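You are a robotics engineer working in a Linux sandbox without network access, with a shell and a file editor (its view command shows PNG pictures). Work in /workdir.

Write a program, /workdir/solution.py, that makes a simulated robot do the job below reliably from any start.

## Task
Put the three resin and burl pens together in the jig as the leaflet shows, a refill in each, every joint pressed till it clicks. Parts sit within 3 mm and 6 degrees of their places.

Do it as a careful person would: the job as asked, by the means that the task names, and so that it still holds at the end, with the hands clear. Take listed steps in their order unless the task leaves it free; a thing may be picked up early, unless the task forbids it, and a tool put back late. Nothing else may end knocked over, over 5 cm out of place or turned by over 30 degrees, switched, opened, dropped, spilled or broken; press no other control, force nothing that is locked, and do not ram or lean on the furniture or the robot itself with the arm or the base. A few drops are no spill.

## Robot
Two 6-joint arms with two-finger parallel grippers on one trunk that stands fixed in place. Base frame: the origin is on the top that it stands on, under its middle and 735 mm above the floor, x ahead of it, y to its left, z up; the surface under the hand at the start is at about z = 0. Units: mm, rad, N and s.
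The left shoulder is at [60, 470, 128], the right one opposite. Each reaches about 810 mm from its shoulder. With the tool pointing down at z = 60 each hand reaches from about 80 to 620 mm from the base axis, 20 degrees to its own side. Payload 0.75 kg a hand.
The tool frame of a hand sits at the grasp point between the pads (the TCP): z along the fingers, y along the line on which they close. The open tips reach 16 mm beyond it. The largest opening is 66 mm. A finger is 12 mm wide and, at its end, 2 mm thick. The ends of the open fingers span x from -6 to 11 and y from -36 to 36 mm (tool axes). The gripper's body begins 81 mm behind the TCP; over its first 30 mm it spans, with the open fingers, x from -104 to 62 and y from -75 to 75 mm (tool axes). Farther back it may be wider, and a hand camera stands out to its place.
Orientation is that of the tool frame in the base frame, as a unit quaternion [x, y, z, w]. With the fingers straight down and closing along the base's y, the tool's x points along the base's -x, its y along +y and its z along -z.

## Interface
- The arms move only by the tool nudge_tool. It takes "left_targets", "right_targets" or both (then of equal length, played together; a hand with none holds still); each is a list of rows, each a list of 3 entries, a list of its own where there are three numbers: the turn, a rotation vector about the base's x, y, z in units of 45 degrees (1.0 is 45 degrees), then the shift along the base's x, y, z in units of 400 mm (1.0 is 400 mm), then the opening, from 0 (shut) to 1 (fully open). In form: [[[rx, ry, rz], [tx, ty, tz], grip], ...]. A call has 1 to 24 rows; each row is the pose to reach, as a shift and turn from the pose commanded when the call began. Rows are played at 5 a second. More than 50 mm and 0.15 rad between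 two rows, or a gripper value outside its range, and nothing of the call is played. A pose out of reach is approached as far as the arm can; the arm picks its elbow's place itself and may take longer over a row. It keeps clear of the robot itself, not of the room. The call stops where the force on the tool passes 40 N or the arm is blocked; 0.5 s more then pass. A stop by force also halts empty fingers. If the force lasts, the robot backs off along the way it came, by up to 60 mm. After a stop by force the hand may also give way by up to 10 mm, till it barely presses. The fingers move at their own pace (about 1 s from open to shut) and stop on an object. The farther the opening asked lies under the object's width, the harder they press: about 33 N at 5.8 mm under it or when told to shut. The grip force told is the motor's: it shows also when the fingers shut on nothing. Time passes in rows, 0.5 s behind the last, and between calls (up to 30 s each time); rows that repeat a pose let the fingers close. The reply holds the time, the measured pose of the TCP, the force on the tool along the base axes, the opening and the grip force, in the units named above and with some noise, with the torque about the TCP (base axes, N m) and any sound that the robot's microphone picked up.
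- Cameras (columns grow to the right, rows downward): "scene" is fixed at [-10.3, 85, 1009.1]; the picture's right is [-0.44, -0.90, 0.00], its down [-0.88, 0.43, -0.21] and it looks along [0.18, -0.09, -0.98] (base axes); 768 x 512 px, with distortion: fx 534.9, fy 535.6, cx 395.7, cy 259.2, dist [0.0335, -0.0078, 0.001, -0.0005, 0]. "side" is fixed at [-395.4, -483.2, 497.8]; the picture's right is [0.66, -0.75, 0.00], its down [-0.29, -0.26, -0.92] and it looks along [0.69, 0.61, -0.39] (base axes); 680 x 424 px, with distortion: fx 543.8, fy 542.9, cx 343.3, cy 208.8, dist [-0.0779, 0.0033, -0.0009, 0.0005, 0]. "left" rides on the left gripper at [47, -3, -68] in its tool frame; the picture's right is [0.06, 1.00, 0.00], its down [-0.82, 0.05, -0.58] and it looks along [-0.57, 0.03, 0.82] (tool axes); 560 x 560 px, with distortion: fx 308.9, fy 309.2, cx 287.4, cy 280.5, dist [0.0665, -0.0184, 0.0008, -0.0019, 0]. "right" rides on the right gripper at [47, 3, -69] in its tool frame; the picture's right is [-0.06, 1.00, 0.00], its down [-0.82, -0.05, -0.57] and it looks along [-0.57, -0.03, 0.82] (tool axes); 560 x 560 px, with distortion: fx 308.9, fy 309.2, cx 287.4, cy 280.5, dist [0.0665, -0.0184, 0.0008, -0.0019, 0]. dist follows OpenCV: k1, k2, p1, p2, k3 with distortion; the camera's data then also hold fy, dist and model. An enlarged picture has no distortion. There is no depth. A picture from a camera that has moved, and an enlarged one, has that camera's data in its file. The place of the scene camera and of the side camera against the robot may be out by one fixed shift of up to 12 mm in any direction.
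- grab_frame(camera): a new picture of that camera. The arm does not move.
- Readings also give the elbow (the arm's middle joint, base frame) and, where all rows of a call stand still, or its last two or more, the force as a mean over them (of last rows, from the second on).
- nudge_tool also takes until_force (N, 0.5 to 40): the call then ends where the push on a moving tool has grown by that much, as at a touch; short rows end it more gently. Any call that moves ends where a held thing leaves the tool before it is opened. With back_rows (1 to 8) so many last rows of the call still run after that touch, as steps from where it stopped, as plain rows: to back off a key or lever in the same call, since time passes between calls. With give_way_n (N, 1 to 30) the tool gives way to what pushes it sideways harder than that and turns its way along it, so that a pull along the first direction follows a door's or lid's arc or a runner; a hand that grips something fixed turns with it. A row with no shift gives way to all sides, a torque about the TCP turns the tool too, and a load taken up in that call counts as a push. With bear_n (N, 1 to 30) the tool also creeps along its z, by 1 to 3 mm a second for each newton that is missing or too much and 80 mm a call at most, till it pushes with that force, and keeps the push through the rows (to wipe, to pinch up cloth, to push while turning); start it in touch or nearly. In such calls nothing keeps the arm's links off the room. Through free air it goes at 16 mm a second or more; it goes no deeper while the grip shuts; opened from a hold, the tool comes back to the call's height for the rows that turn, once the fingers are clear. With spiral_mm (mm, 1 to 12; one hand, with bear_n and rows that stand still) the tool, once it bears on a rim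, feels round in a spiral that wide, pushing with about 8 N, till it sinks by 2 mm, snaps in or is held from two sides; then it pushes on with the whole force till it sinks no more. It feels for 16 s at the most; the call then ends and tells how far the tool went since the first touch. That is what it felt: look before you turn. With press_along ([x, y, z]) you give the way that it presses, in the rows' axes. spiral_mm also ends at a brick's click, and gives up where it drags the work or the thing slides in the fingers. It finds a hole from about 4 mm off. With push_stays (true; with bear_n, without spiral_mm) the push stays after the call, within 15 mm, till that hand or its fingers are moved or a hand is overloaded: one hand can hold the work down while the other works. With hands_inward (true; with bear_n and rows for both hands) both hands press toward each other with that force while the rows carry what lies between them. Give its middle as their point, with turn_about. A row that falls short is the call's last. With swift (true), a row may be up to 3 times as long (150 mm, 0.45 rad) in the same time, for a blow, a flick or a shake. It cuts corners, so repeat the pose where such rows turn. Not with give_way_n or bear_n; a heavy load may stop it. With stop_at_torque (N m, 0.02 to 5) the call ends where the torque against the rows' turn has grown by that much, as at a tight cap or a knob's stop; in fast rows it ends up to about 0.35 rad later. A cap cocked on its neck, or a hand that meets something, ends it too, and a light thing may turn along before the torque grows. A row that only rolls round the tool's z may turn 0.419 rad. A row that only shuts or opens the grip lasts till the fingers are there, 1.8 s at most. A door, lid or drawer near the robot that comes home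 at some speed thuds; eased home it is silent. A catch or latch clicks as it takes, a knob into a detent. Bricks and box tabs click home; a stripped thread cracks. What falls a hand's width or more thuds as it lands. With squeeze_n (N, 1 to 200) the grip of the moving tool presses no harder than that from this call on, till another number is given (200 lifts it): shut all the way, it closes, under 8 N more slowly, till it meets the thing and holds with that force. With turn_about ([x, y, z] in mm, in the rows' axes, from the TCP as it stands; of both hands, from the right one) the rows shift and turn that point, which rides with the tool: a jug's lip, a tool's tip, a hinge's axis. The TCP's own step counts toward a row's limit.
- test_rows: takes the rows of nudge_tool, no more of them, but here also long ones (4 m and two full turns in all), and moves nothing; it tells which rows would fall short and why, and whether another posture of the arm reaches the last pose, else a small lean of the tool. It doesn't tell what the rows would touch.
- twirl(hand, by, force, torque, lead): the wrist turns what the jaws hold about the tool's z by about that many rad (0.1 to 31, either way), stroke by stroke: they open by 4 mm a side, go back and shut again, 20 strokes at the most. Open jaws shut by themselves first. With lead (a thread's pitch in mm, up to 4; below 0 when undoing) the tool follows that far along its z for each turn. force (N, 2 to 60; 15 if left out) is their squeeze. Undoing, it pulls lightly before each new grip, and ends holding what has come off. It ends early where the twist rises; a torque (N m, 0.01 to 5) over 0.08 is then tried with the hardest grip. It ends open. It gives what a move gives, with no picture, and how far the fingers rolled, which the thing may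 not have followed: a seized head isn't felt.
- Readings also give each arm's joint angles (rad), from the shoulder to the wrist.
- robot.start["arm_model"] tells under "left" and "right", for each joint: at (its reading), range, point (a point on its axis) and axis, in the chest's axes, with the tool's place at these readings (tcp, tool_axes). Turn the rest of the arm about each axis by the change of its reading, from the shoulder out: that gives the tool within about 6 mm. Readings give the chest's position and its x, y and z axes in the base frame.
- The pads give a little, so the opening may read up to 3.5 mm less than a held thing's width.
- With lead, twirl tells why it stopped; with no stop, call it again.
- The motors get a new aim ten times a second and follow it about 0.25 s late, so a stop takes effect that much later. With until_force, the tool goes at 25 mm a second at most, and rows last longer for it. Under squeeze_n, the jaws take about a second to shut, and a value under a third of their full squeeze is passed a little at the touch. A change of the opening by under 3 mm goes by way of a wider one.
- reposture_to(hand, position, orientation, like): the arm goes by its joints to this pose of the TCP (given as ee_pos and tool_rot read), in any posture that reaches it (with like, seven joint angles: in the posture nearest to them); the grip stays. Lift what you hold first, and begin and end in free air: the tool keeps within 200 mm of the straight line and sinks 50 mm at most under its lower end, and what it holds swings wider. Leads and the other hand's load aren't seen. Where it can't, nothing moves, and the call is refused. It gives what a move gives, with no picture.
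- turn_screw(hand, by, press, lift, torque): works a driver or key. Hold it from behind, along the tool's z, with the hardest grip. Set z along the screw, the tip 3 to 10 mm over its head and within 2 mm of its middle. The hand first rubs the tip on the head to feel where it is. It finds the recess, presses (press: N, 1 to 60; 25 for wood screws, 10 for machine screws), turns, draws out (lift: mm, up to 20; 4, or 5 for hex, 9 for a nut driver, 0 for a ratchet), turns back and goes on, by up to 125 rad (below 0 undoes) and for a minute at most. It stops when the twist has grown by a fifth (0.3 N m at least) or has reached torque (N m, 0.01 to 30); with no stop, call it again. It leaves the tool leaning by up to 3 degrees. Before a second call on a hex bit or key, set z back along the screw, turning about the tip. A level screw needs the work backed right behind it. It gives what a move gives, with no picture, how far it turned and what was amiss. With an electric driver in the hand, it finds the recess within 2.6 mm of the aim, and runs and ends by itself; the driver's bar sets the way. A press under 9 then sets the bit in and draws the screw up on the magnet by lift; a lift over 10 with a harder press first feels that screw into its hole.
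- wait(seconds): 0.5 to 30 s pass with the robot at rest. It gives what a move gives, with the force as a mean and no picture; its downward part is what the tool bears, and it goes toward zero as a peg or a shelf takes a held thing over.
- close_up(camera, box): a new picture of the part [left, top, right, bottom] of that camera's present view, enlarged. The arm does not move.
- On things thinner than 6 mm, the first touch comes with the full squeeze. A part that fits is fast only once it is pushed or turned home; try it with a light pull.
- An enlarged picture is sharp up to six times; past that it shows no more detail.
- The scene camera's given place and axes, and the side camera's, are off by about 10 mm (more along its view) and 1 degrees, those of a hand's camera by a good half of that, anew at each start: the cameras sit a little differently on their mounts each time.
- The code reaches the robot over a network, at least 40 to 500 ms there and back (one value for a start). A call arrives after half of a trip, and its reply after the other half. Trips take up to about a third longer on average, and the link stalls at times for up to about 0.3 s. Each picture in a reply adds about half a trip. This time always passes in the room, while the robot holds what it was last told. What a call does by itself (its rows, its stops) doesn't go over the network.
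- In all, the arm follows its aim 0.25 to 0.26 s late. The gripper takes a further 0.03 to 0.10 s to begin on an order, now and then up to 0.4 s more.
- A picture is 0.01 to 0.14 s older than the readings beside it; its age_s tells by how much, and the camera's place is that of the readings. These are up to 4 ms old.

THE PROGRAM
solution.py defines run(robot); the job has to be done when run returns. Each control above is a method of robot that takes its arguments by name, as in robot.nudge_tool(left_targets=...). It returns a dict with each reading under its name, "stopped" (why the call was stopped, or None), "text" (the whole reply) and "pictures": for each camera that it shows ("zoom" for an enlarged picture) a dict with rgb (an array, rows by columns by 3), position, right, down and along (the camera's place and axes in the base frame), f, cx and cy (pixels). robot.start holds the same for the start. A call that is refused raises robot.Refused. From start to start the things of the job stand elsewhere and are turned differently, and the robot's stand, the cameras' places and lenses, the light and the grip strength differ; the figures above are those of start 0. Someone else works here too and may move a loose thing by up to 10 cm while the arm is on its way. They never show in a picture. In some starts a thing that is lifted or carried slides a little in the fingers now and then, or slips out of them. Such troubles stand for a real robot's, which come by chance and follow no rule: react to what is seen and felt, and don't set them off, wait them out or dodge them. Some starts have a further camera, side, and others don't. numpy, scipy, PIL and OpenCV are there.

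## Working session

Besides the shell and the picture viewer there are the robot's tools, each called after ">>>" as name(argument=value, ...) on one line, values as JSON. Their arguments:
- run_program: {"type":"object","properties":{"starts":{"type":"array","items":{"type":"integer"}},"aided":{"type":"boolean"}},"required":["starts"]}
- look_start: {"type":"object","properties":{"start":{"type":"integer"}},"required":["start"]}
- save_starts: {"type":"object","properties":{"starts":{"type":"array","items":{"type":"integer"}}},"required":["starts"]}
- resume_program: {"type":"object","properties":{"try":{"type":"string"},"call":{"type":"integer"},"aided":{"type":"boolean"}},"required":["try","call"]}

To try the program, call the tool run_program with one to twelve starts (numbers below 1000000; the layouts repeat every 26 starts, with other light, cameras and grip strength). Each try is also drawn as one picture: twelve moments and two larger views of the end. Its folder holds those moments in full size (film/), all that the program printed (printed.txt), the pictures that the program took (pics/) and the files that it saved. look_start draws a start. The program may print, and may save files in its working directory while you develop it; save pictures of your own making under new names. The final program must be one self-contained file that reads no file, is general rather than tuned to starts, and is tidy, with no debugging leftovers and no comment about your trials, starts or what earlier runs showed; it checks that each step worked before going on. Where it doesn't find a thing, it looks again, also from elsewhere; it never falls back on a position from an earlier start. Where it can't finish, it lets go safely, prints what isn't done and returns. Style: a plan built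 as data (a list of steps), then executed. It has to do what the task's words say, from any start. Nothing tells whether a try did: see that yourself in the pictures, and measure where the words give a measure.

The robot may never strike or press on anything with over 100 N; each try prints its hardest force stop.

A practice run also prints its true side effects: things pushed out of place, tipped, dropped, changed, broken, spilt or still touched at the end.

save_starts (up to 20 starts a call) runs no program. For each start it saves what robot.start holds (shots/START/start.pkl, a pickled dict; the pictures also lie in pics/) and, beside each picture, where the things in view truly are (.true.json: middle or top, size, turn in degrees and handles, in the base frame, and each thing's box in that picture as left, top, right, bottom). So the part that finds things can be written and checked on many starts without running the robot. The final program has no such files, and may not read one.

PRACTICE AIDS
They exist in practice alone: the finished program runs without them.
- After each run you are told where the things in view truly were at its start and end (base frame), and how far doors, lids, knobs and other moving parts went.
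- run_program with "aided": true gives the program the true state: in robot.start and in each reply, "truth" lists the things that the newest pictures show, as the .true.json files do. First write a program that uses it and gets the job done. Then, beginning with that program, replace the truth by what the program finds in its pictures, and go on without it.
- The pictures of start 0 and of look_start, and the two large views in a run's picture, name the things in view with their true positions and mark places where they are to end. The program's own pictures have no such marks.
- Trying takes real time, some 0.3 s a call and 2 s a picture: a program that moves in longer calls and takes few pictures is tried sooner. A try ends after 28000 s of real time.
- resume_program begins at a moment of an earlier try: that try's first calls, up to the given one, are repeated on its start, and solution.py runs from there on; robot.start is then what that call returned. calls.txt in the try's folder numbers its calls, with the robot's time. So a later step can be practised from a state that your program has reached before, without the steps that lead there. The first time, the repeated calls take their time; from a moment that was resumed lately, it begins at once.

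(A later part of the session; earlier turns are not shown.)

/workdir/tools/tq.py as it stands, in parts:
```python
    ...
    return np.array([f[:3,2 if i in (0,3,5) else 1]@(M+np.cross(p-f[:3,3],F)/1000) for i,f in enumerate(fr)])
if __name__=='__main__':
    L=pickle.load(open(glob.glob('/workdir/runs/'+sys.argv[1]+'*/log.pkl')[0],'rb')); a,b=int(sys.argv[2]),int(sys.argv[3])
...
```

```bash
cd /workdir && cat src/h_sight.py | sed -n 1,400p | grep -n "def fills_bore" -A32; grep -n "def is_blue" -A14 src/h_sight.py; cat src/j_bench.py
```

```text
54:def fills_bore(picture, refill, band):
55-    """Whether the band's dark bore is hidden by the refill's bright shaft."""
56-    bore = colour_of(picture, carry(band, BAND.shape.surface(BAND.shape.length) * (0.3, 0.3, 1)))
57-    shaft = colour_of(picture, carry(refill, REFILL.shape.surface(20, 30) * (0.5, 0.5, 1)))
58-    return bore is None or shaft is None or bore.mean() > 0.5 * shaft.mean()
59-
60-
61-def clip_twist(picture, frame):
62-    """By how many degrees a cap is clearly turned against a pose; 0 if it is not.
63-
64-    The clip is a plain strip between two edges, with lines across its top.
65-    """
66-    def changes(line, along):
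67-        """How much the colour changes along a line, for each twist and for copies of the line."""
68-        points = np.asarray(line) + np.asarray(along)[:, None]
69-        pixels = picture.project(np.array([carry(rolled(frame, twist), points) for twist in twists]))
70-        steps = np.diff(np.log(picture.sample(pixels) + 10), axis=2)
71-        return np.ma.array(np.abs(steps).mean(-1).sum(-1), mask=~picture.shows(pixels).all(-1))
72-
73-    def across(start, end):
74-        heights = np.arange(foot + 1, top - 1, 2)
75-        return changes(np.linspace((face, start, 0), (face, end, 0), 6), np.outer(heights, UP))
76-
77-    def ridges(*offsets):
78-        return changes(ridge, np.outer(offsets, (0, 1, 0))).filled(0)
79-
80-    (face, _, foot), (_, half, top), _ = CAP.shape.clip
81-    eye = carry(inverse(frame), picture.pose[:3, 3])
82-    twists = np.arange(-70, 71, 2) + math.degrees(math.atan2(-eye[1], -eye[0]))
83-    ridge = np.vstack([np.linspace((face, 0, top - 1.1), (face, 0, top), 8),
84-                       np.linspace((face, 0, top), (-8, 0, top), 18)])
85-    lines = ridges(-1.4, -0.5, 0.5, 1.4).min(1) - 0.5 * ridges(-3.2, 3.2).mean(1)
86-    plain = np.minimum(across(-1.4, 1.4), 0.4).mean(1).filled(0.2)
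45:def is_blue(picture, frame):
46-    """Whether the end of a refill at this pose shows its blue."""
47-    toward = unit(carry(inverse(frame), picture.pose[:3, 3]) * (1, 1, 0))
48-    colours = [colour_of(picture, carry(frame, 0.4 * REFILL.shape.surface(95, 95) * (1, 1, 0) + spot))
49-               for spot in (1.8 * toward + 92.5 * UP, 97 * UP - 0.5 * toward)]
50-    return all(colour is not None and chroma(colour)[0] < 0.06 and chroma(colour) @ (-1, 1) > least
51-               for colour, least in zip(colours, (0.07, 0.2)))
52-
53-
54-def fills_bore(picture, refill, band):
55-    """Whether the band's dark bore is hidden by the refill's bright shaft."""
56-    bore = colour_of(picture, carry(band, BAND.shape.surface(BAND.shape.length) * (0.3, 0.3, 1)))
57-    shaft = colour_of(picture, carry(refill, REFILL.shape.surface(20, 30) * (0.5, 0.5, 1)))
58-    return bore is None or shaft is None or bore.mean() > 0.5 * shaft.mean()
59-
# ------------------------------------------------------------------------------------ the bench

PENS = {"teal": "gold", "red": "silver", "purple": "black"}   # resin and metal, as in the leaflet
NO_LOAD = np.zeros((0, 3))
# Lines of sight in the tool's axes: between open fingers, before their tips, and past a load.
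BETWEEN, BEFORE, ASIDE = (-0.5, 0.0, 1.0), (-0.24, 0.0, 1.0), (-0.16, 0.3, 1.0)


class Bench:
    """What is known of the things on the bench, and the looking that keeps it true."""

    def __init__(self, robot):
        self.robot = robot
        self.arms = [Arm(robot, side) for side in ("left", "right")]
        self.parked = []
        self.jig = pose()
        self.leaflet = None
        self.stations = {}      # the y of each pen's hole in the jig
        self.parts = [Part(kind, colour) for kind in (LONG, SHORT) for colour in PENS]
        self.clicks = dict.fromkeys(PENS, 0)
        self.active = self.arms[0]
        self.held = None        # the part in a hand
        self.holder = None      # that hand's arm
        self.hold = None        # the part's pose in the tool's frame

    def placed(self, but=()):
        return [part for part in self.parts
                if part.pose is not None and part is not self.held and part not in but]

    def part(self, kind, pen):
        colour = pen if kind.resin or kind is REFILL else PENS[pen]
        return next(part for part in self.parts if part.kind is kind and part.colour == colour)

    def upright(self, kind, pen):
        """Where a part belongs, with its pen standing straight."""
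        return self.jig @ pose((HOLE_X, self.stations[pen], kind.seat))

    def pen(self, pen):
        """The parts that are in a pen so far, from the lowest on."""
        return [part for part in (self.part(kind, pen) for kind in (NIB, LONG, BAND, REFILL, SHORT, CAP))
                if part.fitted]

    def clicks_in(self, pen, joints):
        """How many of a pen's joints are fast, counting for it what was heard since the last call."""
        for arm in self.arms:
            self.clicks[pen] = min(joints, self.clicks[pen] + arm.clicks)
            arm.clicks = 0
        return self.clicks[pen]

    def pen_at(self, point):
        """The parts of the pen that stands at a point."""
        return [part for part in self.placed() if part.fitted and np.linalg.norm((part.middle - point)[:2]) < 25]

    # Moving about

    def obstacles(self, but=(), give=0.0):
        blocks = [block((-900, -1500, -50), (900, 1500, 0))]
        blocks += [block(low, high) for low, high, _ in (BOARD, *RACKS)]
        blocks += [block(low, high, self.jig) for low, high, _ in JIG]
        blocks += [column(pose((x, y, 0)), radius, top) for x, y, radius, top in PEGS + POSTS]
        for part in self.placed(but):
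            blocks.append(column(part.pose, part.kind.shape.radius, part.kind.shape.length))
            if part.kind.shape.clip:
                blocks.append(block(*part.kind.shape.clip[:2], part.pose))
        for side, x, distance, top in CLUTTER:
            y = side * (200 + max([distance] + [side * part.middle[1] + 25 for part in self.placed()]))
            blocks.append(block((x, y - 200, 0), (400, y + 200, top)))
        if self.leaflet is None:
            blocks.append(block((0, -400, -150), (305, 400, 0), leaflet_pose(160, 0, 0)))
        else:
            blocks.append(block((0, -210, -150), (305, 210, 0), self.leaflet))
        stand = self.arms[0].calibration.origin()
        blocks += [column(stand, 56, 90), column(stand, 24, 700)]
        for arm in self.arms:
            foot = arm.calibration.origin() @ pose((*arm.linkage.shoulder[:2], 0))
            blocks += [column(foot, 105, 22), column(foot, 68, 150)]
        return Obstacles(blocks, give)

    def load(self, arm):
        if arm is not self.holder:
            return NO_LOAD
        return carry(self.hold, self.held.kind.shape.hull[::3])

    def travel(self, arm, tool):
        """Take an arm to a pose, with the other one out of the way."""
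        for other in self.arms:
            if other is not arm:
                self.park(other)
        goal = arm.angles(tool)
        if goal is None:
            raise Trouble(f"out of the {arm.side} arm's reach")
        self.active, self.parked = arm, [other for other in self.parked if other is not arm]
        arm.follow(route(arm, goal, self.obstacles(), self.load(arm)))

    def park(self, arm):
        if arm not in self.parked:
            goal = PARKED * (1 if arm.side == "left" else -1, 1, 1, 1, 1, 1)
            arm.follow(route(arm, goal, self.obstacles(), self.load(arm)))
            self.parked.append(arm)

    def vantage(self, point, distance, heading, arms, sight=BETWEEN, tilt=0):
        """An arm and a pose from which its camera sees a point, about along a heading."""
        obstacles, options = self.obstacles(), []
        for arm in arms:
            for swing in (0, 15, -15, 30, -30, 50, -50, 75, -75):
                for more in (0, 12, -12, 24, -24, 36):
                    for side in (1, -1):
                        tool = hand_pose((0, 0, 0), heading + swing, tilt + more)
                        seen = arm.calibration.mount()[:3, 3] + distance * unit(np.multiply(sight, (1, side, 1)))
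                        tool = shifted(tool, point - carry(tool, seen))
                        q = arm.angles(tool)
                        if q is not None and arm.linkage.slack(q) > 0.1:
                            options.append((abs(swing) + 1.5 * abs(more) + 10 * (arm in self.parked), arm, tool, q))
        for _, arm, tool, q in sorted(options, key=lambda option: option[0]):
            if obstacles.gaps(arm, q, arm.opening, self.load(arm)).min() > 15:
                return arm, tool
        raise Trouble("no place to look from")

    def view(self, point, distance, heading, arms, **options):
        """Go and look at a point.  Returns the arm and its picture."""
        arm, tool = self.vantage(np.asarray(point, float), distance, heading, arms, **options)
        self.travel(arm, tool)
        return arm, arm.look()

    # Looking

    def screen(self, picture, point, but=()):
        """Hide in the picture the known parts that are nearer to its camera than a point."""
        eye = picture.pose[:3, 3]
        surfaces = [part.surface() for part in self.placed(but)]
        if self.held and self.held not in but:
            surfaces.append(carry(self.holder.tool @ self.hold, self.held.kind.shape.hull))
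        for surface in surfaces:
            ahead = surface[carry(inverse(picture.pose), surface)[:, 2] > 12]
            if len(ahead) > 3 and np.linalg.norm(surface.mean(0) - eye) < np.linalg.norm(point - eye):
                picture.hide(picture.project(ahead), picture.focal[0] / 300)

    def find_bench(self):
        """Tell the arms roughly where the board is: by a fixed camera, else by their own."""
        def pictures():
            yield from (Picture(self.robot.start["pictures"][name]) for name in ("scene", "side")
                        if name in self.robot.start["pictures"])
            for arm in self.arms:
                arm.line(shifted(arm.tool, (-130, 0, 90)), 20)
            yield Picture(self.robot.grab_frame(camera="scene")["pictures"]["scene"])
            yield from (arm.picture() for arm in self.arms)

        for picture in pictures():
            board = find_board(picture)
            if board is not None:
                for arm in self.arms:
                    arm.calibration.base = inverse(board)
                return
        raise Trouble("the board is not in sight")

    def find_jig(self, picture, wander=2.0):
        """Measure the jig again, if the picture shows it; the pens go with it."""
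        yaws = np.arange(-3, 3.1) * 5 if wander > 10 else [0]
        match = locate(picture, jig_outline, self.jig, spread((0.15, 0.15, wander / 2), (wander, wander, 0.5)),
                       [rolled(self.jig, yaw) for yaw in yaws], worth=50)
        note("fit", picture, "jig", match.pose, match, np.degrees(match.pose[1, 0]).round(1))  # DEV
        if match.share < 0.45 or match.found < (60 if wander > 10 else 25):
            return False
        change = level(match.pose) @ inverse(self.jig)
        self.jig = level(match.pose)
        for part in self.parts:
            if part.fitted:
                part.pose = change @ part.pose
        return True

    def measure(self, part, picture, wander, least=0.4):
        """Measure a resting part again.  Tells whether at least this share of its outline shows there."""
        def trust(frame, wander):
            twist = 4 if kind is CAP else 0.1
            if part.fitted and kind is REFILL:
                return spread((0.2, 0.2, twist), (0.4, 0.4, 2 * wander))
            if part.fitted:
                return spread((1.2 * wander, 1.2 * wander, twist), (0.8, 0.8, 0.4 * wander),
                              (0, 0, HOLE_FLOOR - kind.seat))
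            if part.racked and kind is REFILL:
                return spread((wander, wander, twist), (0.4, 0.4, 0.3), (0, 0, kind.rack[3] / 2))
            if part.racked:
                return spread((1.5, 1.5, twist), (wander, wander, 0.5))
            return rest_trust(kind, frame, wander)

        def likely(frame):
            return kind is not REFILL or is_blue(picture, frame)

        kind, pen = part.kind, self.pen_at(part.middle) if part.fitted else []
        floor = kind.sunk if part.fitted else kind.rack[3] if part.racked else -99.0
        self.screen(picture, part.middle, [part, *pen])
        match = match_part(picture, kind, floor, part.pose, trust, wander, likely=likely)
        note("fit", picture, str(part), match.pose, match, "moved", carry(match.pose, (0, 0, kind.shape.length)) - carry(part.pose, (0, 0, kind.shape.length)))  # DEV
        if match.share < least or match.found < 15 or not likely(match.pose):
            return False
        part.pose = match.pose
        for other in pen if kind is not REFILL else ():
            other.pose = advanced(match.pose, other.pose[2, 3] - match.pose[2, 3])
        return True

    def confirm(self, part, arm, wander, least=0.4):
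        """Look closely at a part that is to be taken; it counts as missing if it is not there."""
        before = part.middle
        picture = arm.close_up(part.surface())
        there = self.measure(part, picture, wander, least)
        if there and part.kind.resin and np.linalg.norm(part.middle - before) > 6:
            there = resin_overlap(picture, resin_mask(picture, part.colour), part.kind, part.pose) > 0.3
        if not there:
            part.lose()
            raise Trouble("it is not where it was")

    def measure_hold(self, picture, slip, floor=-99.0):
        """Measure how the held part sits in the fingers, if it may have slid by so many millimetres."""
        def trust(frame, slip):
            hold = inverse(tool) @ frame
            axes = frame_along((0, 0, 0), UP, np.cross(hold[1, :3], UP))[:3, :3]
            return spread((0.7, 2.5 * slip, 3 * slip if kind is CAP else 0.1), (0.6 * slip, 0.4, slip),
                          carry(inverse(hold), PINCH), axes)

        kind, tool = self.held.kind, self.holder.tool
        self.screen(picture, carry(tool, PINCH), [self.held, *self.pen_at(carry(tool, PINCH))])
        swung = [tool @ pose(PINCH, turn((0, angle, 0))) @ pose(UP * slid - PINCH) @ self.hold
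                 for angle in np.radians(np.arange(-24, 25, 3)) for slid in (-4, 0, 4)]
        match = match_part(picture, kind, floor, tool @ self.hold, trust, slip, swung)
        change = step_between(self.hold, inverse(tool) @ match.pose)  # DEV
        note("fit", picture, "held " + str(self.held), match.pose, match, "change", np.degrees(change[:3]), change[3:])  # DEV
        if match.share < 0.4 or match.found < (7 if kind is REFILL else 15):
            return False
        self.hold = inverse(tool) @ match.pose
        return True
```

```bash
cd /workdir && cat > /tmp/m.py <<'E'
import sys,glob,cv2,numpy as np
def mont(files,out,n=4,s=450):
    ims=[]
    for f in files:
        im=cv2.imread(f); h,w=im.shape[:2]; k=s/max(h,w)
        im=cv2.resize(im,(int(w*k),int(h*k)),interpolation=cv2.INTER_AREA)
        c=np.zeros((s,s,3),np.uint8); c[:im.shape[0],:im.shape[1]]=im
        cv2.putText(c,f.split('/')[-1],(4,16),0,0.55,(0,0,255),2); ims.append(c)
    while len(ims)%n: ims.append(np.zeros((s,s,3),np.uint8))
    cv2.imwrite(out,np.vstack([np.hstack(ims[i:i+n]) for i in range(0,len(ims),n)]))
if __name__=="__main__":
    d=sys.argv[1]; k=int(sys.argv[2])
    mont(sorted(glob.glob(f'runs/{d}/pics/*.png'))[-k:],sys.argv[3])
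E
python3 /tmp/m.py 059_start132 12 view/a.png; python3 /tmp/m.py 059_start136 12 view/b.png
```

```text
(no output)
```

View /workdir/view/a.png

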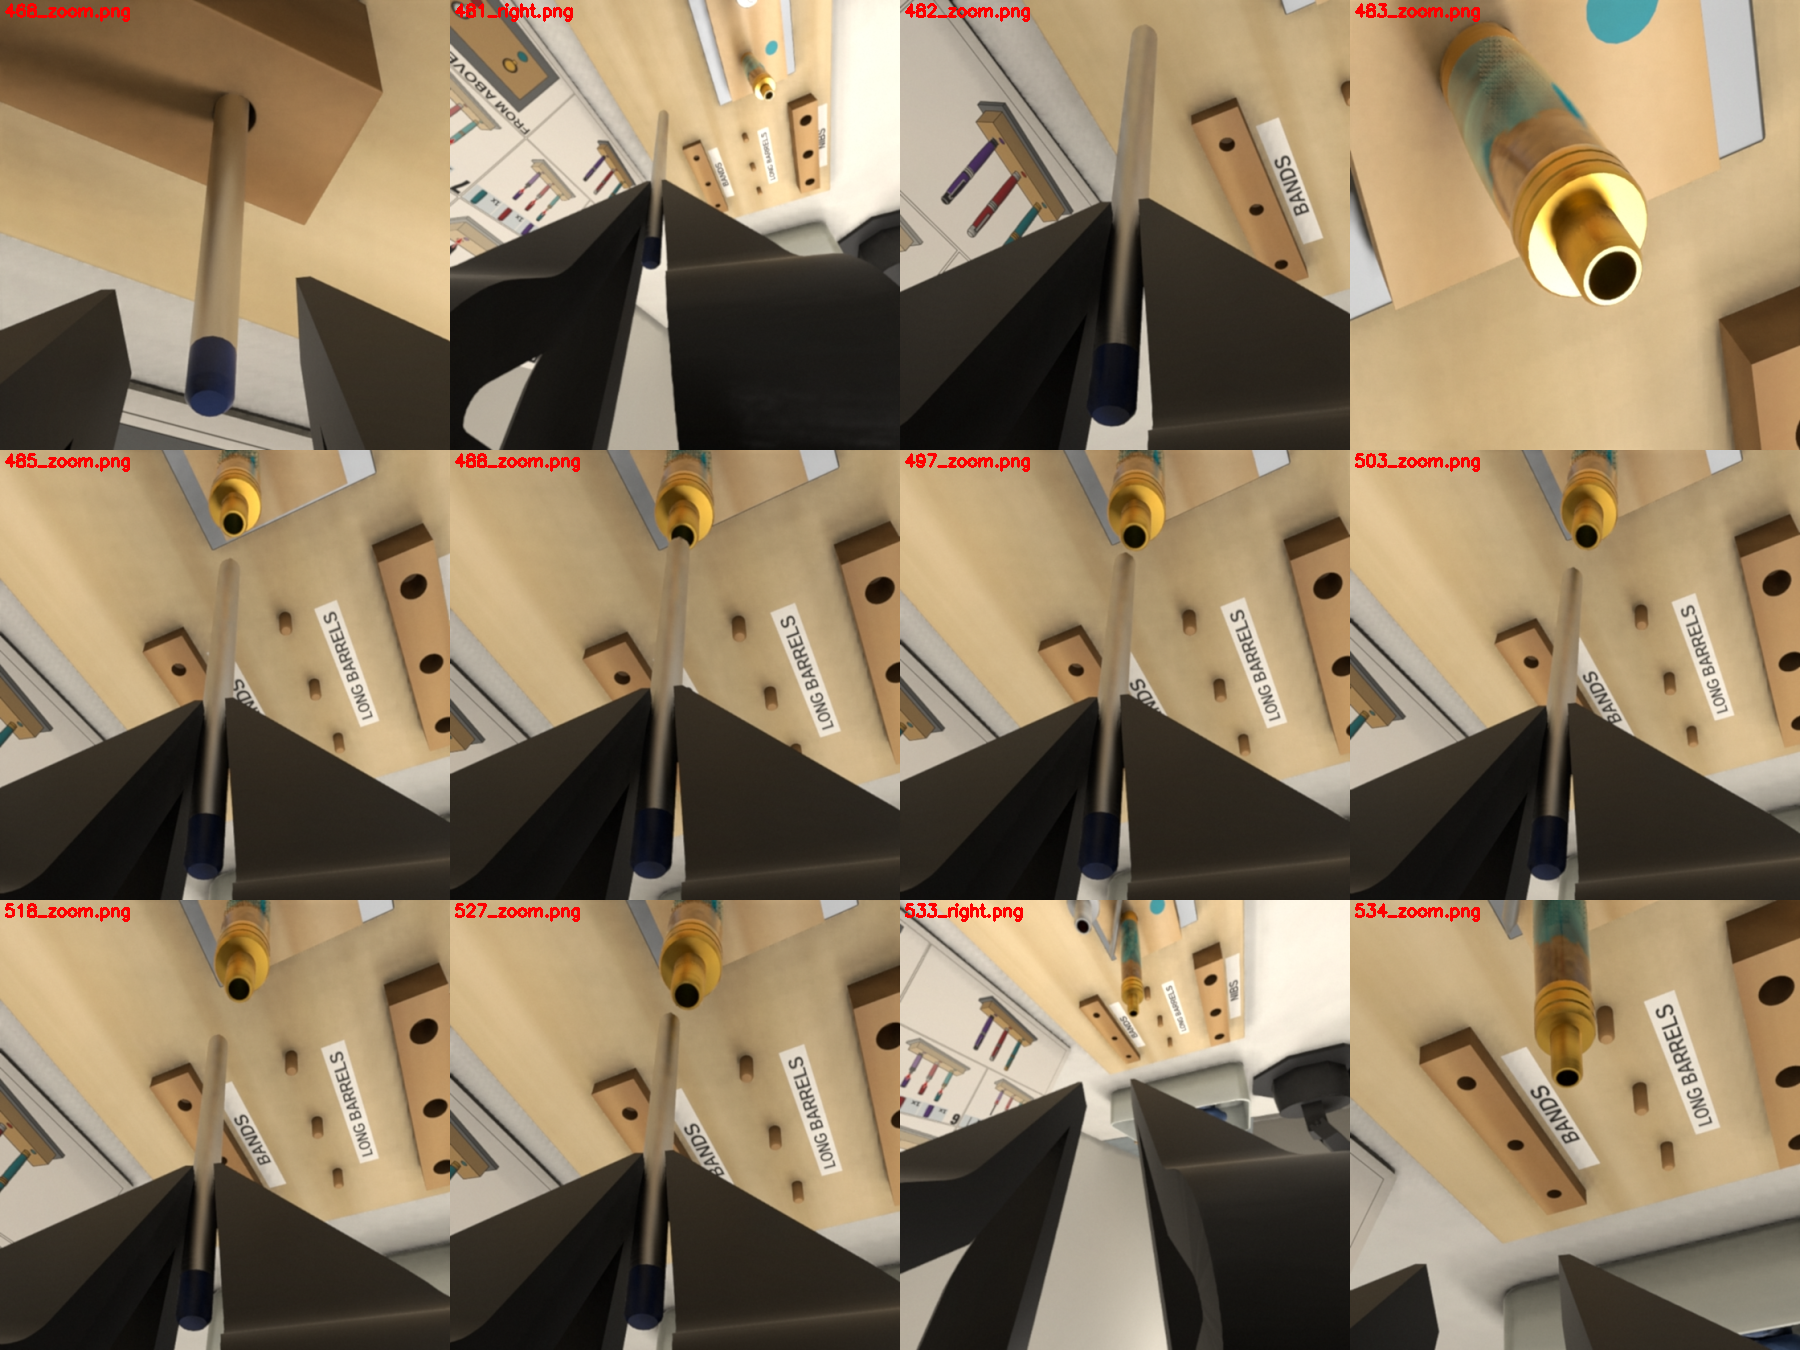

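View /workdir/view/b.png

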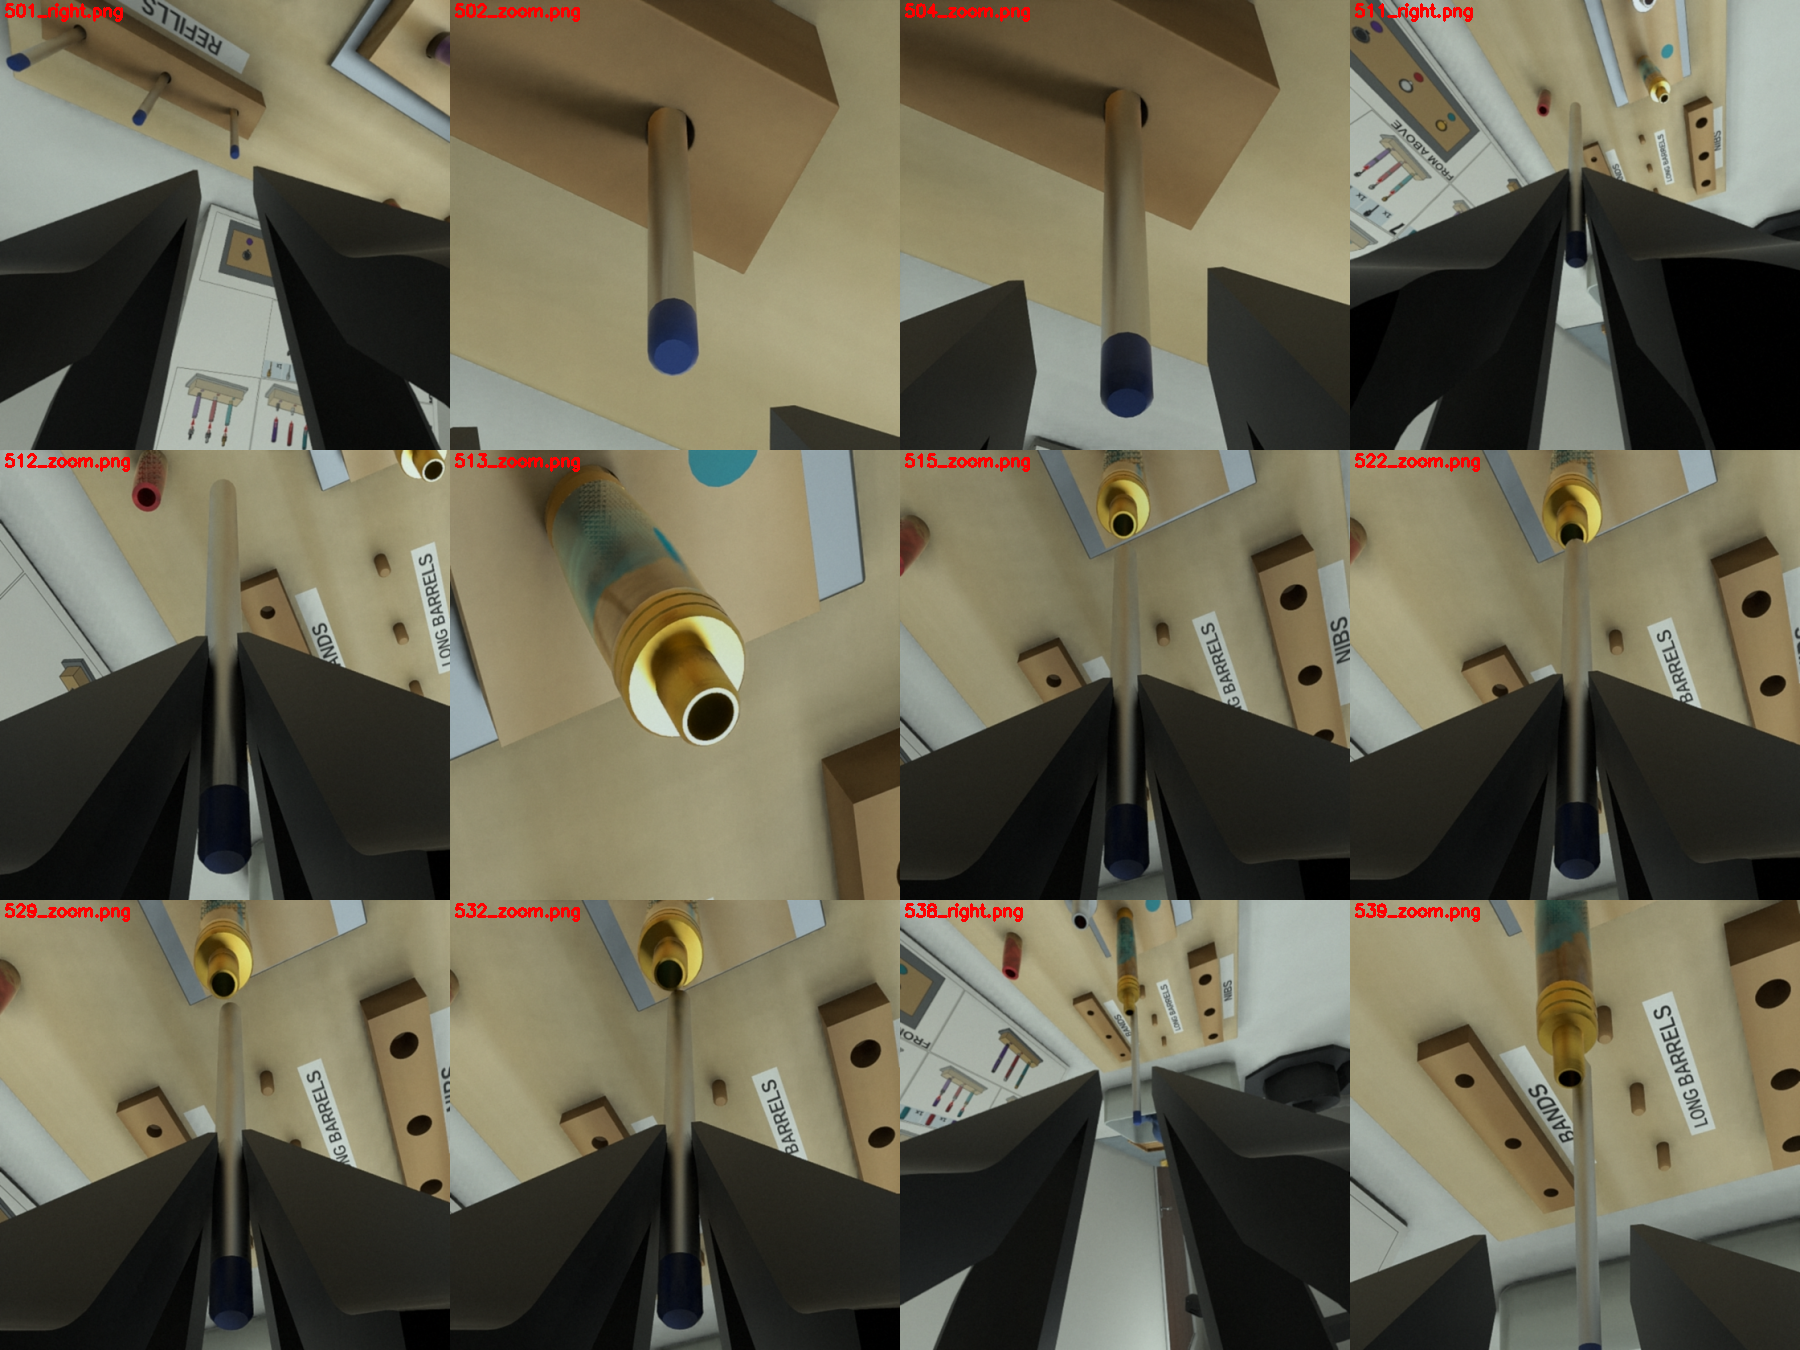

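```bash
cd /workdir && sed -n 1,44p src/h_sight.py; cat src/b_picture.py; grep -n "def match_part" -A32 src/*.py; cat tools/lib.py | head -60
```

```text
# ------------------------------------------------------------------------------------ recognising

# A colour's chroma (u, v) lies where a * u + b * v + c is positive for each of its rows.
RESINS = {"teal": ((-1, -0.46, -0.07), (-1, 0, 0.03), (-0.35, -1, 0.08), (0, 1, 0.33)),
          "red": ((1, 0.5, -0.13), (1, 0, -0.15), (0.25, -1, 0.02), (0, 1, 0.42)),
          "purple": ((0.5, 1, -0.11), (1, -0.1, -0.01), (-0.6, 1, 0.05)),
          "blue": ((-1, 0, 0.05), (-1, 1, -0.2), (0, 1, -0.12))}
WORK_AREA = ((-215.0, -440.0), (260.0, 440.0))


def tint(rgb, colour):
    """Positive where pixels have a resin's colour."""
    rows = np.array(RESINS[colour], np.float32)
    return (chroma(rgb) @ rows[:, :2].T + rows[:, 2]).min(-1)


def resin_mask(picture, colour):
    soft = cv2.GaussianBlur(picture.smooth, (0, 0), 0.5 + picture.focal[0] / 1000)
    mask = (tint(soft, colour) > 0) & (soft.max(-1) > 35) & (picture.hidden == 0)
    return cv2.morphologyEx(mask.astype(np.uint8), cv2.MORPH_CLOSE, np.ones((3, 3)))


def odd_mask(picture):
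    """Where small things stand out from what lies round them."""
    background = cv2.medianBlur(np.clip(picture.smooth, 0, 255).astype(np.uint8), 45)
    change = np.linalg.norm(np.log((picture.smooth + 10) / (background + 10.0)), axis=-1)
    mask = cv2.morphologyEx((change > 0.22).astype(np.uint8), cv2.MORPH_CLOSE, np.ones((3, 3)))
    return mask & (1 - cv2.dilate(picture.hidden, np.ones((9, 9))))


def blobs(mask, least):
    """Middle pixels of the mask's patches, the largest first."""
    _, _, stats, middles = cv2.connectedComponentsWithStats(mask)
    areas = stats[1:, cv2.CC_STAT_AREA]
    return [middles[1 + i] for i in np.argsort(-areas) if areas[i] >= least]


def colour_of(picture, points):
    """The middling colour of those points that the picture shows, or None if it shows few."""
    pixels = picture.project(points)
    shown = picture.shows(pixels)
    return np.median(picture.sample(pixels[shown]), axis=0) if shown.mean() > 0.8 else None


# ------------------------------------------------------------------------------------ pictures

def chroma(rgb):
    """Red against green and blue against green."""
    levels = np.log(np.asarray(rgb, np.float32) + 6)
    return levels[..., ::2] - levels[..., 1:2]


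class Picture:
    """A camera picture with its lens.  `told` is the reported camera pose, `pose` the true one."""

    def __init__(self, data, balance=1.0):
        self.rgb = np.asarray(data["rgb"])
        self.smooth = cv2.GaussianBlur((self.rgb * balance).astype(np.float32), (0, 0), 0.7)
        self.size = np.array(self.rgb.shape[1::-1])
        self.focal = np.array([data["f"], data.get("fy", data["f"])], float)
        self.centre = np.array([data["cx"], data["cy"]], float)
        self.distortion = np.array(data.get("dist", np.zeros(5)), float)
        axes = np.column_stack([data["right"], data["down"], data["along"]])
        self.told = pose(data["position"], Rotation.from_matrix(axes).as_matrix())
        self.pose = self.told.copy()
        self.hidden = np.zeros(self.rgb.shape[:2], np.uint8)
        self.edge_maps = {}

    def pixels(self, points):
        """Pixels of points given in the camera's own frame."""
        depth = np.maximum(points[..., 2], 1.0)
        x, y = points[..., 0] / depth, points[..., 1] / depth
        k1, k2, p1, p2, _ = self.distortion
        r2 = np.minimum(x * x + y * y, 2.2)
        gain = 1 + k1 * r2 + k2 * r2 * r2
        bent = np.stack([x * gain + 2 * p1 * x * y + p2 * (r2 + 2 * x * x),
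                         y * gain + 2 * p2 * x * y + p1 * (r2 + 2 * y * y)], -1)
        return bent * self.focal + self.centre

    def project(self, points):
        return self.pixels(carry(inverse(self.pose), points))

    def rays(self, pixels):
        lens = np.array([[self.focal[0], 0, self.centre[0]], [0, self.focal[1], self.centre[1]],
                         [0, 0, 1]])
        flat = cv2.undistortPoints(np.asarray(pixels, float).reshape(-1, 1, 2), lens,
                                   self.distortion).reshape(-1, 2)
        return unit(np.column_stack([flat, np.ones(len(flat))])) @ self.pose[:3, :3].T

    def on_level(self, pixels, height):
        rays, eye = self.rays(pixels), self.pose[:3, 3]
        return eye + rays * ((height - eye[2]) / np.minimum(rays[:, 2:], -1e-3))

    def shows(self, pixels, border=3):
        inside = np.all((pixels > border) & (pixels < self.size - 1 - border), axis=-1)
        column, row = np.moveaxis(np.where(inside[..., None], pixels, 0).astype(int), -1, 0)
        return inside & (self.hidden[row, column] == 0)

    def sample(self, pixels, image=None):
        grid = np.asarray(pixels, np.float32)
        rows = grid.reshape(-1, grid.shape[-2], 2)
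        values = cv2.remap(self.smooth if image is None else image, rows, None, cv2.INTER_LINEAR,
                           borderMode=cv2.BORDER_REPLICATE)
        return values.reshape(*grid.shape[:-1], -1)

    def patch(self, pixels, margin=0):
        """A mask of the convex hull of these pixels."""
        hull = cv2.convexHull(np.clip(pixels, -1e4, 1e4).astype(np.int32))
        mask = cv2.fillConvexPoly(np.zeros_like(self.hidden), hull, 1)
        return cv2.polylines(mask, [hull], True, 1, max(1, int(2 * margin)))

    def hide(self, pixels, margin=3):
        self.hidden |= self.patch(pixels, margin)

    def edges(self, shrink):
        """How much of an edge there is, from 0 to 1, across each of eight directions."""
        if shrink not in self.edge_maps:
            rows, columns = self.size[::-1] // shrink
            small = cv2.resize(self.smooth[:rows * shrink, :columns * shrink], (columns, rows),
                               interpolation=cv2.INTER_AREA)
            dx, dy = (cv2.Sobel(np.log(small + 10), -1, *order) for order in ((1, 0), (0, 1)))
            change = [np.linalg.norm(dx * math.cos(angle) + dy * math.sin(angle), axis=-1)
                      for angle in np.arange(8) * math.pi / 8]
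            self.edge_maps[shrink] = [
                cv2.GaussianBlur(np.clip((change[i] - 0.8 * change[i - 4]) / 0.6, 0, 1), (0, 0), 0.8)
                for i in range(8)]
        return self.edge_maps[shrink]


@dataclass
class Outline:
    """Points on a model's visible edges, in the model's frame.

    Seen from the camera, the body lies to the left of the tangent.  `contrast` weighs the colour
    channels so that the sum rises into the body; all zeros stand for any change of colour.
    """
    points: np.ndarray
    tangents: np.ndarray
    contrast: np.ndarray


@dataclass
class Match:
    pose: np.ndarray          # of the model, in the camera's frame
    information: np.ndarray   # what the picture alone tells about a step of that pose
    found: int                # edge points that fit
    expected: int             # edge points that should show

    @property
    def share(self):
        return self.found / max(self.expected, 1)


def edge_profiles(picture, model_pose, outline, reach):
    """Edge strength across each shown outline point: points, pixels, normals, offsets, strength."""
    seen = carry(model_pose, outline.points)
    pixels = picture.pixels(seen)
    keep = picture.shows(pixels) & (seen[:, 2] > 15)
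    points, pixels, contrast = outline.points[keep], pixels[keep], outline.contrast[keep]
    along = unit(picture.pixels(carry(model_pose, points + 0.05 * outline.tangents[keep])) - pixels)
    across = np.column_stack([along[:, 1], -along[:, 0]])
    offsets = np.arange(-reach - 1.0, reach + 1.01, 0.5)
    if not len(points):
        return points, pixels, across, offsets[1:-1], np.zeros((0, len(offsets) - 2))
    line = pixels[:, None] + across[:, None] * offsets[:, None]
    colour = sum(picture.sample(line + side * along[:, None]) for side in (-1.5, 0, 1.5)) / 3
    change = (colour[:, 2:] - colour[:, :-2]) / (colour.mean(1, keepdims=True) + 8)
    strength = np.where(contrast.any(1)[:, None], np.einsum("nsc,nc->ns", change, contrast),
                        np.sqrt((change ** 2).mean(2)))
    return points, pixels, across, offsets[1:-1], strength


def pose_slopes(picture, model_pose, points, across):
    """How far each point moves across its edge, in pixels, for a step of the model's pose."""
    here = picture.pixels(carry(model_pose, points))
    sizes = np.array([1e-4] * 3 + [1e-2] * 3)
    moved = [picture.pixels(carry(stepped(model_pose, step), points)) for step in np.diag(sizes)]
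    return np.column_stack([((there - here) * across).sum(1) for there in moved]) / sizes


def match_edges(picture, outline_for, guess, trust, reaches, start=None, noise=0.5, worth=200):
    """Fit a model's pose in the camera's frame to the picture's edges.

    `trust` is the information matrix of the guess, `reaches` the search widths (pixels) from
    coarse to fine, and `outline_for(eye)` gives the edges visible from a point of the model's frame.
    All edge points together count as `worth` independent ones at the most.
    """
    current = guess if start is None else start
    result = Match(current, np.zeros((6, 6)), 0, 0)
    for reach in reaches:
        outline = outline_for(inverse(current)[:3, 3])
        points, pixels, across, offsets, strength = edge_profiles(picture, current, outline, reach)
        rows = np.arange(len(points))
        favoured = np.minimum(strength, 0.12 + 0.25 * strength) * np.exp(-0.7 * (offsets / reach) ** 2)
        peaks = (strength[:, 1:-1] >= strength[:, :-2]) & (strength[:, 1:-1] >= strength[:, 2:])
        best = (favoured[:, 1:-1] * peaks).argmax(1) + 1
        before, peak, after = (strength[rows, best + side] for side in (-1, 0, 1))
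        sharp = (peak > 0.025) & (peak >= before) & (peak >= after)
        if sharp.sum() < 8:
            return Match(current, np.zeros((6, 6)), 0, len(points))
        offset = offsets[best] + 0.25 * (before - after) / np.minimum(before - 2 * peak + after, -1e-6)
        targets = (pixels + across * offset[:, None])[sharp]
        points, across = points[sharp], across[sharp]
        width = max(noise, reach / 6)
        for _ in range(4):
            misses = ((targets - picture.pixels(carry(current, points))) * across).sum(1)
            slopes = pose_slopes(picture, current, points, across)
            weights = min(0.25, worth / len(points)) / (width ** 2 + misses ** 2)
            information = slopes.T @ (slopes * weights[:, None])
            pull = slopes.T @ (weights * misses) - trust @ step_between(guess, current)
            current = stepped(current, np.linalg.solve(information + trust, pull))
        result = Match(current, information, int((np.abs(misses) < 1.6 * width).sum()), len(rows))
    return result


def peaks(score, count, apart):
    """(value, row, column) of the highest peaks of a map, at least `apart` cells from each other."""
    score, found = score.astype(np.float32), []
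    for _ in range(count):
        _, value, _, (column, row) = cv2.minMaxLoc(score)
        found.append((value, row, column))
        cv2.circle(score, (column, row), apart, -1e9, -1)
    return found


def slide(picture, outline_for, guess, trust, count=1):
    """Slide a model's outline over the picture: the best scores, each with its pose in the camera's frame."""
    outline = outline_for(inverse(guess)[:3, 3])
    pixels = picture.pixels(carry(guess, outline.points))
    shown = picture.shows(pixels)
    if shown.sum() < 12:
        return [(0.0, guess)]
    points, pixels = outline.points[shown], pixels[shown]
    along = picture.pixels(carry(guess, points + 0.05 * outline.tangents[shown])) - pixels
    directions = np.round(np.arctan2(-along[:, 0], along[:, 1]) * 8 / math.pi).astype(int) % 8
    middle = points.mean(0)
    slopes = pose_slopes(picture, guess, np.array([middle, middle]), np.eye(2))
    gain = np.linalg.solve(trust, slopes.T)
    wander = slopes @ gain
    shrink = max(1, round(0.4 * picture.focal[0] / carry(guess, middle)[2]))
    span = int(np.clip(3 * math.sqrt(wander.diagonal().max()) / shrink, 2, 120))
    maps = [np.pad(edges, span + 1, constant_values=0.15) for edges in picture.edges(shrink)]
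    score = sum(maps[direction][row + 1:row + 2 * span + 2, column + 1:column + 2 * span + 2]
                for direction, (column, row) in zip(directions, (pixels // shrink).astype(int)))
    shifts = np.stack(np.meshgrid(*[np.arange(-span, span + 1) * shrink] * 2), -1)
    score = score / len(points) - 0.008 * (shifts @ np.linalg.inv(wander) * shifts).sum(-1)
    return [(value, stepped(guess, gain @ np.linalg.solve(wander, shifts[row, column])))
            for value, row, column in peaks(score, count, 3) if value > -1]


def locate(picture, outline_for, guess, trust, starts=None, worth=15, tries=3, likely=lambda frame: True):
    """Fit a model near a guess.  The poses, also that of the match, are in the board's frame."""
    def seen(frame):
        return inverse(picture.pose) @ frame

    def merit(match):
        step = step_between(seen(guess), match.pose)
        return match.found / most - 0.006 * step @ trust @ step + 0.3 * likely(picture.pose @ match.pose)

    scale = picture.focal[0] / max(seen(guess)[2, 3], 60)
    noise = max(0.5, 0.08 * scale)
    reaches = [max(noise * 4, scale * reach) for reach in (2.0, 1.2, 0.7, 0.4, 0.3)]
    slid = sorted((scored for start in starts or [guess]
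                   for scored in slide(picture, outline_for, seen(start), trust, 1 if starts else tries)),
                  key=lambda scored: -scored[0])
    matches = [match_edges(picture, outline_for, seen(guess), trust, reaches[first:], start, noise, worth)
               for first, start in [(2, None)] + [(0, start) for _, start in slid[:tries]]]
    most = max(1, *(match.expected for match in matches))
    match = max(matches, key=merit)
    match.pose = picture.pose @ match.pose
    return match


src/h_sight.py:95:def match_part(picture, kind, floor, guess, trust_for, wander, far_starts=(), likely=lambda frame: True):
src/h_sight.py-96-    """Fit a part that may have wandered so many millimetres, or farther if that fits clearly better.
src/h_sight.py-97-
src/h_sight.py-98-    What lies below the height `floor` of the part is hidden.
src/h_sight.py-99-    """
src/h_sight.py-100-    def outline(eye):
src/h_sight.py-101-        return kind.shape.outline(eye, floor)
src/h_sight.py-102-
src/h_sight.py-103-    def fitted(twist):
src/h_sight.py-104-        frame, starts = rolled(guess, twist), [rolled(start, twist) for start in far_starts]
src/h_sight.py-105-        near = locate(picture, outline, frame, trust_for(frame, wander), likely=likely)
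src/h_sight.py-106-        if near.share > 0.8 and likely(near.pose):
src/h_sight.py-107-            return near
src/h_sight.py-108-        far = locate(picture, outline, frame, trust_for(frame, 3 + wander), starts, tries=5, likely=likely)
src/h_sight.py-109-        better = far.found > near.found + 6 and far.share > near.share + 0.15
src/h_sight.py-110-        return far if better or not likely(near.pose) else near
src/h_sight.py-111-
src/h_sight.py-112-    match = fitted(0)
src/h_sight.py-113-    twist = clip_twist(picture, match.pose) if kind is CAP else 0
src/h_sight.py-114-    return fitted(twist + math.degrees(step_between(guess, match.pose)[2])) if twist else match
src/h_sight.py-115-
src/h_sight.py-116-
src/h_sight.py-117-def grounds(point, slack=7.0):
src/h_sight.py-118-    """The heights on which a thing may rest at a place, the lowest first."""
src/h_sight.py-119-    heights = [0.0]
src/h_sight.py-120-    for low, high, _ in (BOARD, *RACKS, *JIG):
src/h_sight.py-121-        outside = np.maximum(np.subtract(low, point), np.subtract(point, high))[:2].max()
src/h_sight.py-122-        if outside < slack:
src/h_sight.py-123-            heights = (heights if outside > 10 - slack else []) + [high[2]]
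src/h_sight.py-124-    return heights
src/h_sight.py-125-
src/h_sight.py-126-
src/h_sight.py-127-def lying_pose(shape, middle, heading):
import glob,json,pickle,sys,os,cv2,numpy as np
sys.path.insert(0,'/workdir/tools'); from mont import mont
np.set_printoptions(precision=2,suppress=True,linewidth=200)
exec(compile(''.join(open(f).read() for f in sorted(glob.glob('/workdir/src/*.py'))),'/workdir/view/all.py','exec'))
open('/workdir/view/all.py','w').write(''.join(open(f).read() for f in sorted(glob.glob('/workdir/src/*.py'))))
NOTES=[]
def note(*a): NOTES.append(a)
def loadpic(f,balance=1.0):
    d=json.load(open(f.replace('.png','.json'))); d['rgb']=cv2.imread(f)[...,::-1].copy(); return Picture(d,balance)
def truth(s):
    return json.load(open(f'/workdir/shots/{s}/pics/000_scene.true.json'))['things']
def dyof(s): return [t for t in truth(s) if t['name']=='gold nib'][0]['centre'][1]-160
def dots(im,px,col=(0,0,255),r=1):
    for u in np.reshape(px,(-1,2)):
        if np.all(np.abs(u)<5000): cv2.circle(im,tuple(np.round(u*16).astype(int).tolist()),int(r*16),col,-1,cv2.LINE_AA,4)
    return im
def runpics(run,calls=None):
    """[(Picture with true pose, log entry)] for the hand pictures of a run."""
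    log=pickle.load(open(f'/workdir/runs/{run}/log.pkl','rb')); ents=[e for e in log if e['kind']=='pic']; out=[]
    files=[f for f in sorted(glob.glob(f'/workdir/runs/{run}/pics/*.json'),key=lambda f:int(os.path.basename(f).split('_')[0])) if 'true' not in f and not os.path.basename(f).startswith('000')]
    for e in ents:
        while files:
            f=files.pop(0); d=json.load(open(f))
            if np.linalg.norm(np.array(d['position'])-e['told'][:3,3])<.02 and ('zoom' in f)==(e['box'] is not None):
                if calls is not None and e['call'] not in calls: break
                p=loadpic(f[:-5]+'.png',e.get('balance',1.0)); p.pose=e['pose']; p.file=f[:-5]+'.png'; hide_fingers(p,e['mount'],e['width']); out.append((p,e)); break
    return out
_st=pickle.load(open('/workdir/shots/0/start.pkl','rb')); LINK={h:Linkage(_st['arm_model'][h],_st['chest position']) for h in('left','right')}
def flat(p,P,axis=(0,0,1),z=(-5,60),w=14,s=12):
    a=unit(np.array(axis,float)); P=np.array(P,float); u=unit(np.cross(a,p.pose[:3,3]-P))
    zz,xx=np.meshgrid(np.arange(z[1],z[0],-1/s),np.arange(-w,w,1/s),indexing='ij')
    im=p.sample(p.project(P+zz[...,None]*a+xx[...,None]*u),p.rgb)[...,::-1].copy(); o=im.copy()
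    for x in range(-w,w+1,2): cv2.line(o,(int((x+w)*s),0),(int((x+w)*s),im.shape[0]),(255,255,255) if x%10 else (0,0,255),1)
    for k in range(int(z[0]),int(z[1])+1):
        if k%2==0: cv2.line(o,(0,int((z[1]-k)*s)),(im.shape[1],int((z[1]-k)*s)),(255,255,255) if k%10 else (0,0,255),1)
    im=cv2.addWeighted(im,.75,o,.25,0)
    for k in range(int(z[0]),int(z[1])+1):
        if k%10==0: cv2.putText(im,str(k),(0,int((z[1]-k)*s)),0,.45,(0,0,255),1)
    return im
def side_by_side(ims,f='/workdir/view/m.png'):
    h=max(i.shape[0] for i in ims); cv2.imwrite(f,np.hstack([np.pad(i,((0,h-i.shape[0]),(0,4),(0,0))) for i in ims]))
def stack(*items):
    prof=[]
    for i,(sh,z0) in enumerate(items):
        lo=0 if i==0 else max(0,cut-z0); nxt=items[i+1] if i+1<len(items) else None
        zs=np.unique(np.r_[sh.profile[:,0]+z0]); prof.append((sh,z0)); cut=0
    zs=np.unique(np.concatenate([np.r_[sh.profile[:,0]+z0,z0-.01,z0+sh.length+.01] for sh,z0 in items])); zs=zs[(zs>=0)&(zs<=max(z0+sh.length for sh,z0 in items))]
    return Shape(np.c_[zs,np.max([sh.radius_at(zs-z0) for sh,z0 in items],0)],(0,items[-1][0].bores[1]))
def draw(p,shape,T,im=None,col=(0,0,255)):
    im=p.rgb[...,::-1].copy() if im is None else im
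    o=shape.outline(inverse(inverse(p.pose)@T)[:3,3]); return dots(im,p.project(carry(T,o.points)),col)
def picof(s):
    e=s['e']; p=loadpic(s['file'],e['balance']); p.pose=e['pose']; hide_fingers(p,e['mount'],e['width']); return p
def grid(ims,cols,size=400,f='/workdir/view/m.png',labels=None):
    ims=[cv2.resize(i,(size,size),interpolation=cv2.INTER_AREA) for i in ims]
    for i,l in zip(ims,labels or []): cv2.putText(i,l,(3,14),0,.45,(0,255,255),1,cv2.LINE_AA)
    ims+=[ims[0]*0]*(-len(ims)%cols); cv2.imwrite(f,np.vstack([np.hstack(ims[i:i+cols]) for i in range(0,len(ims),cols)]))
```

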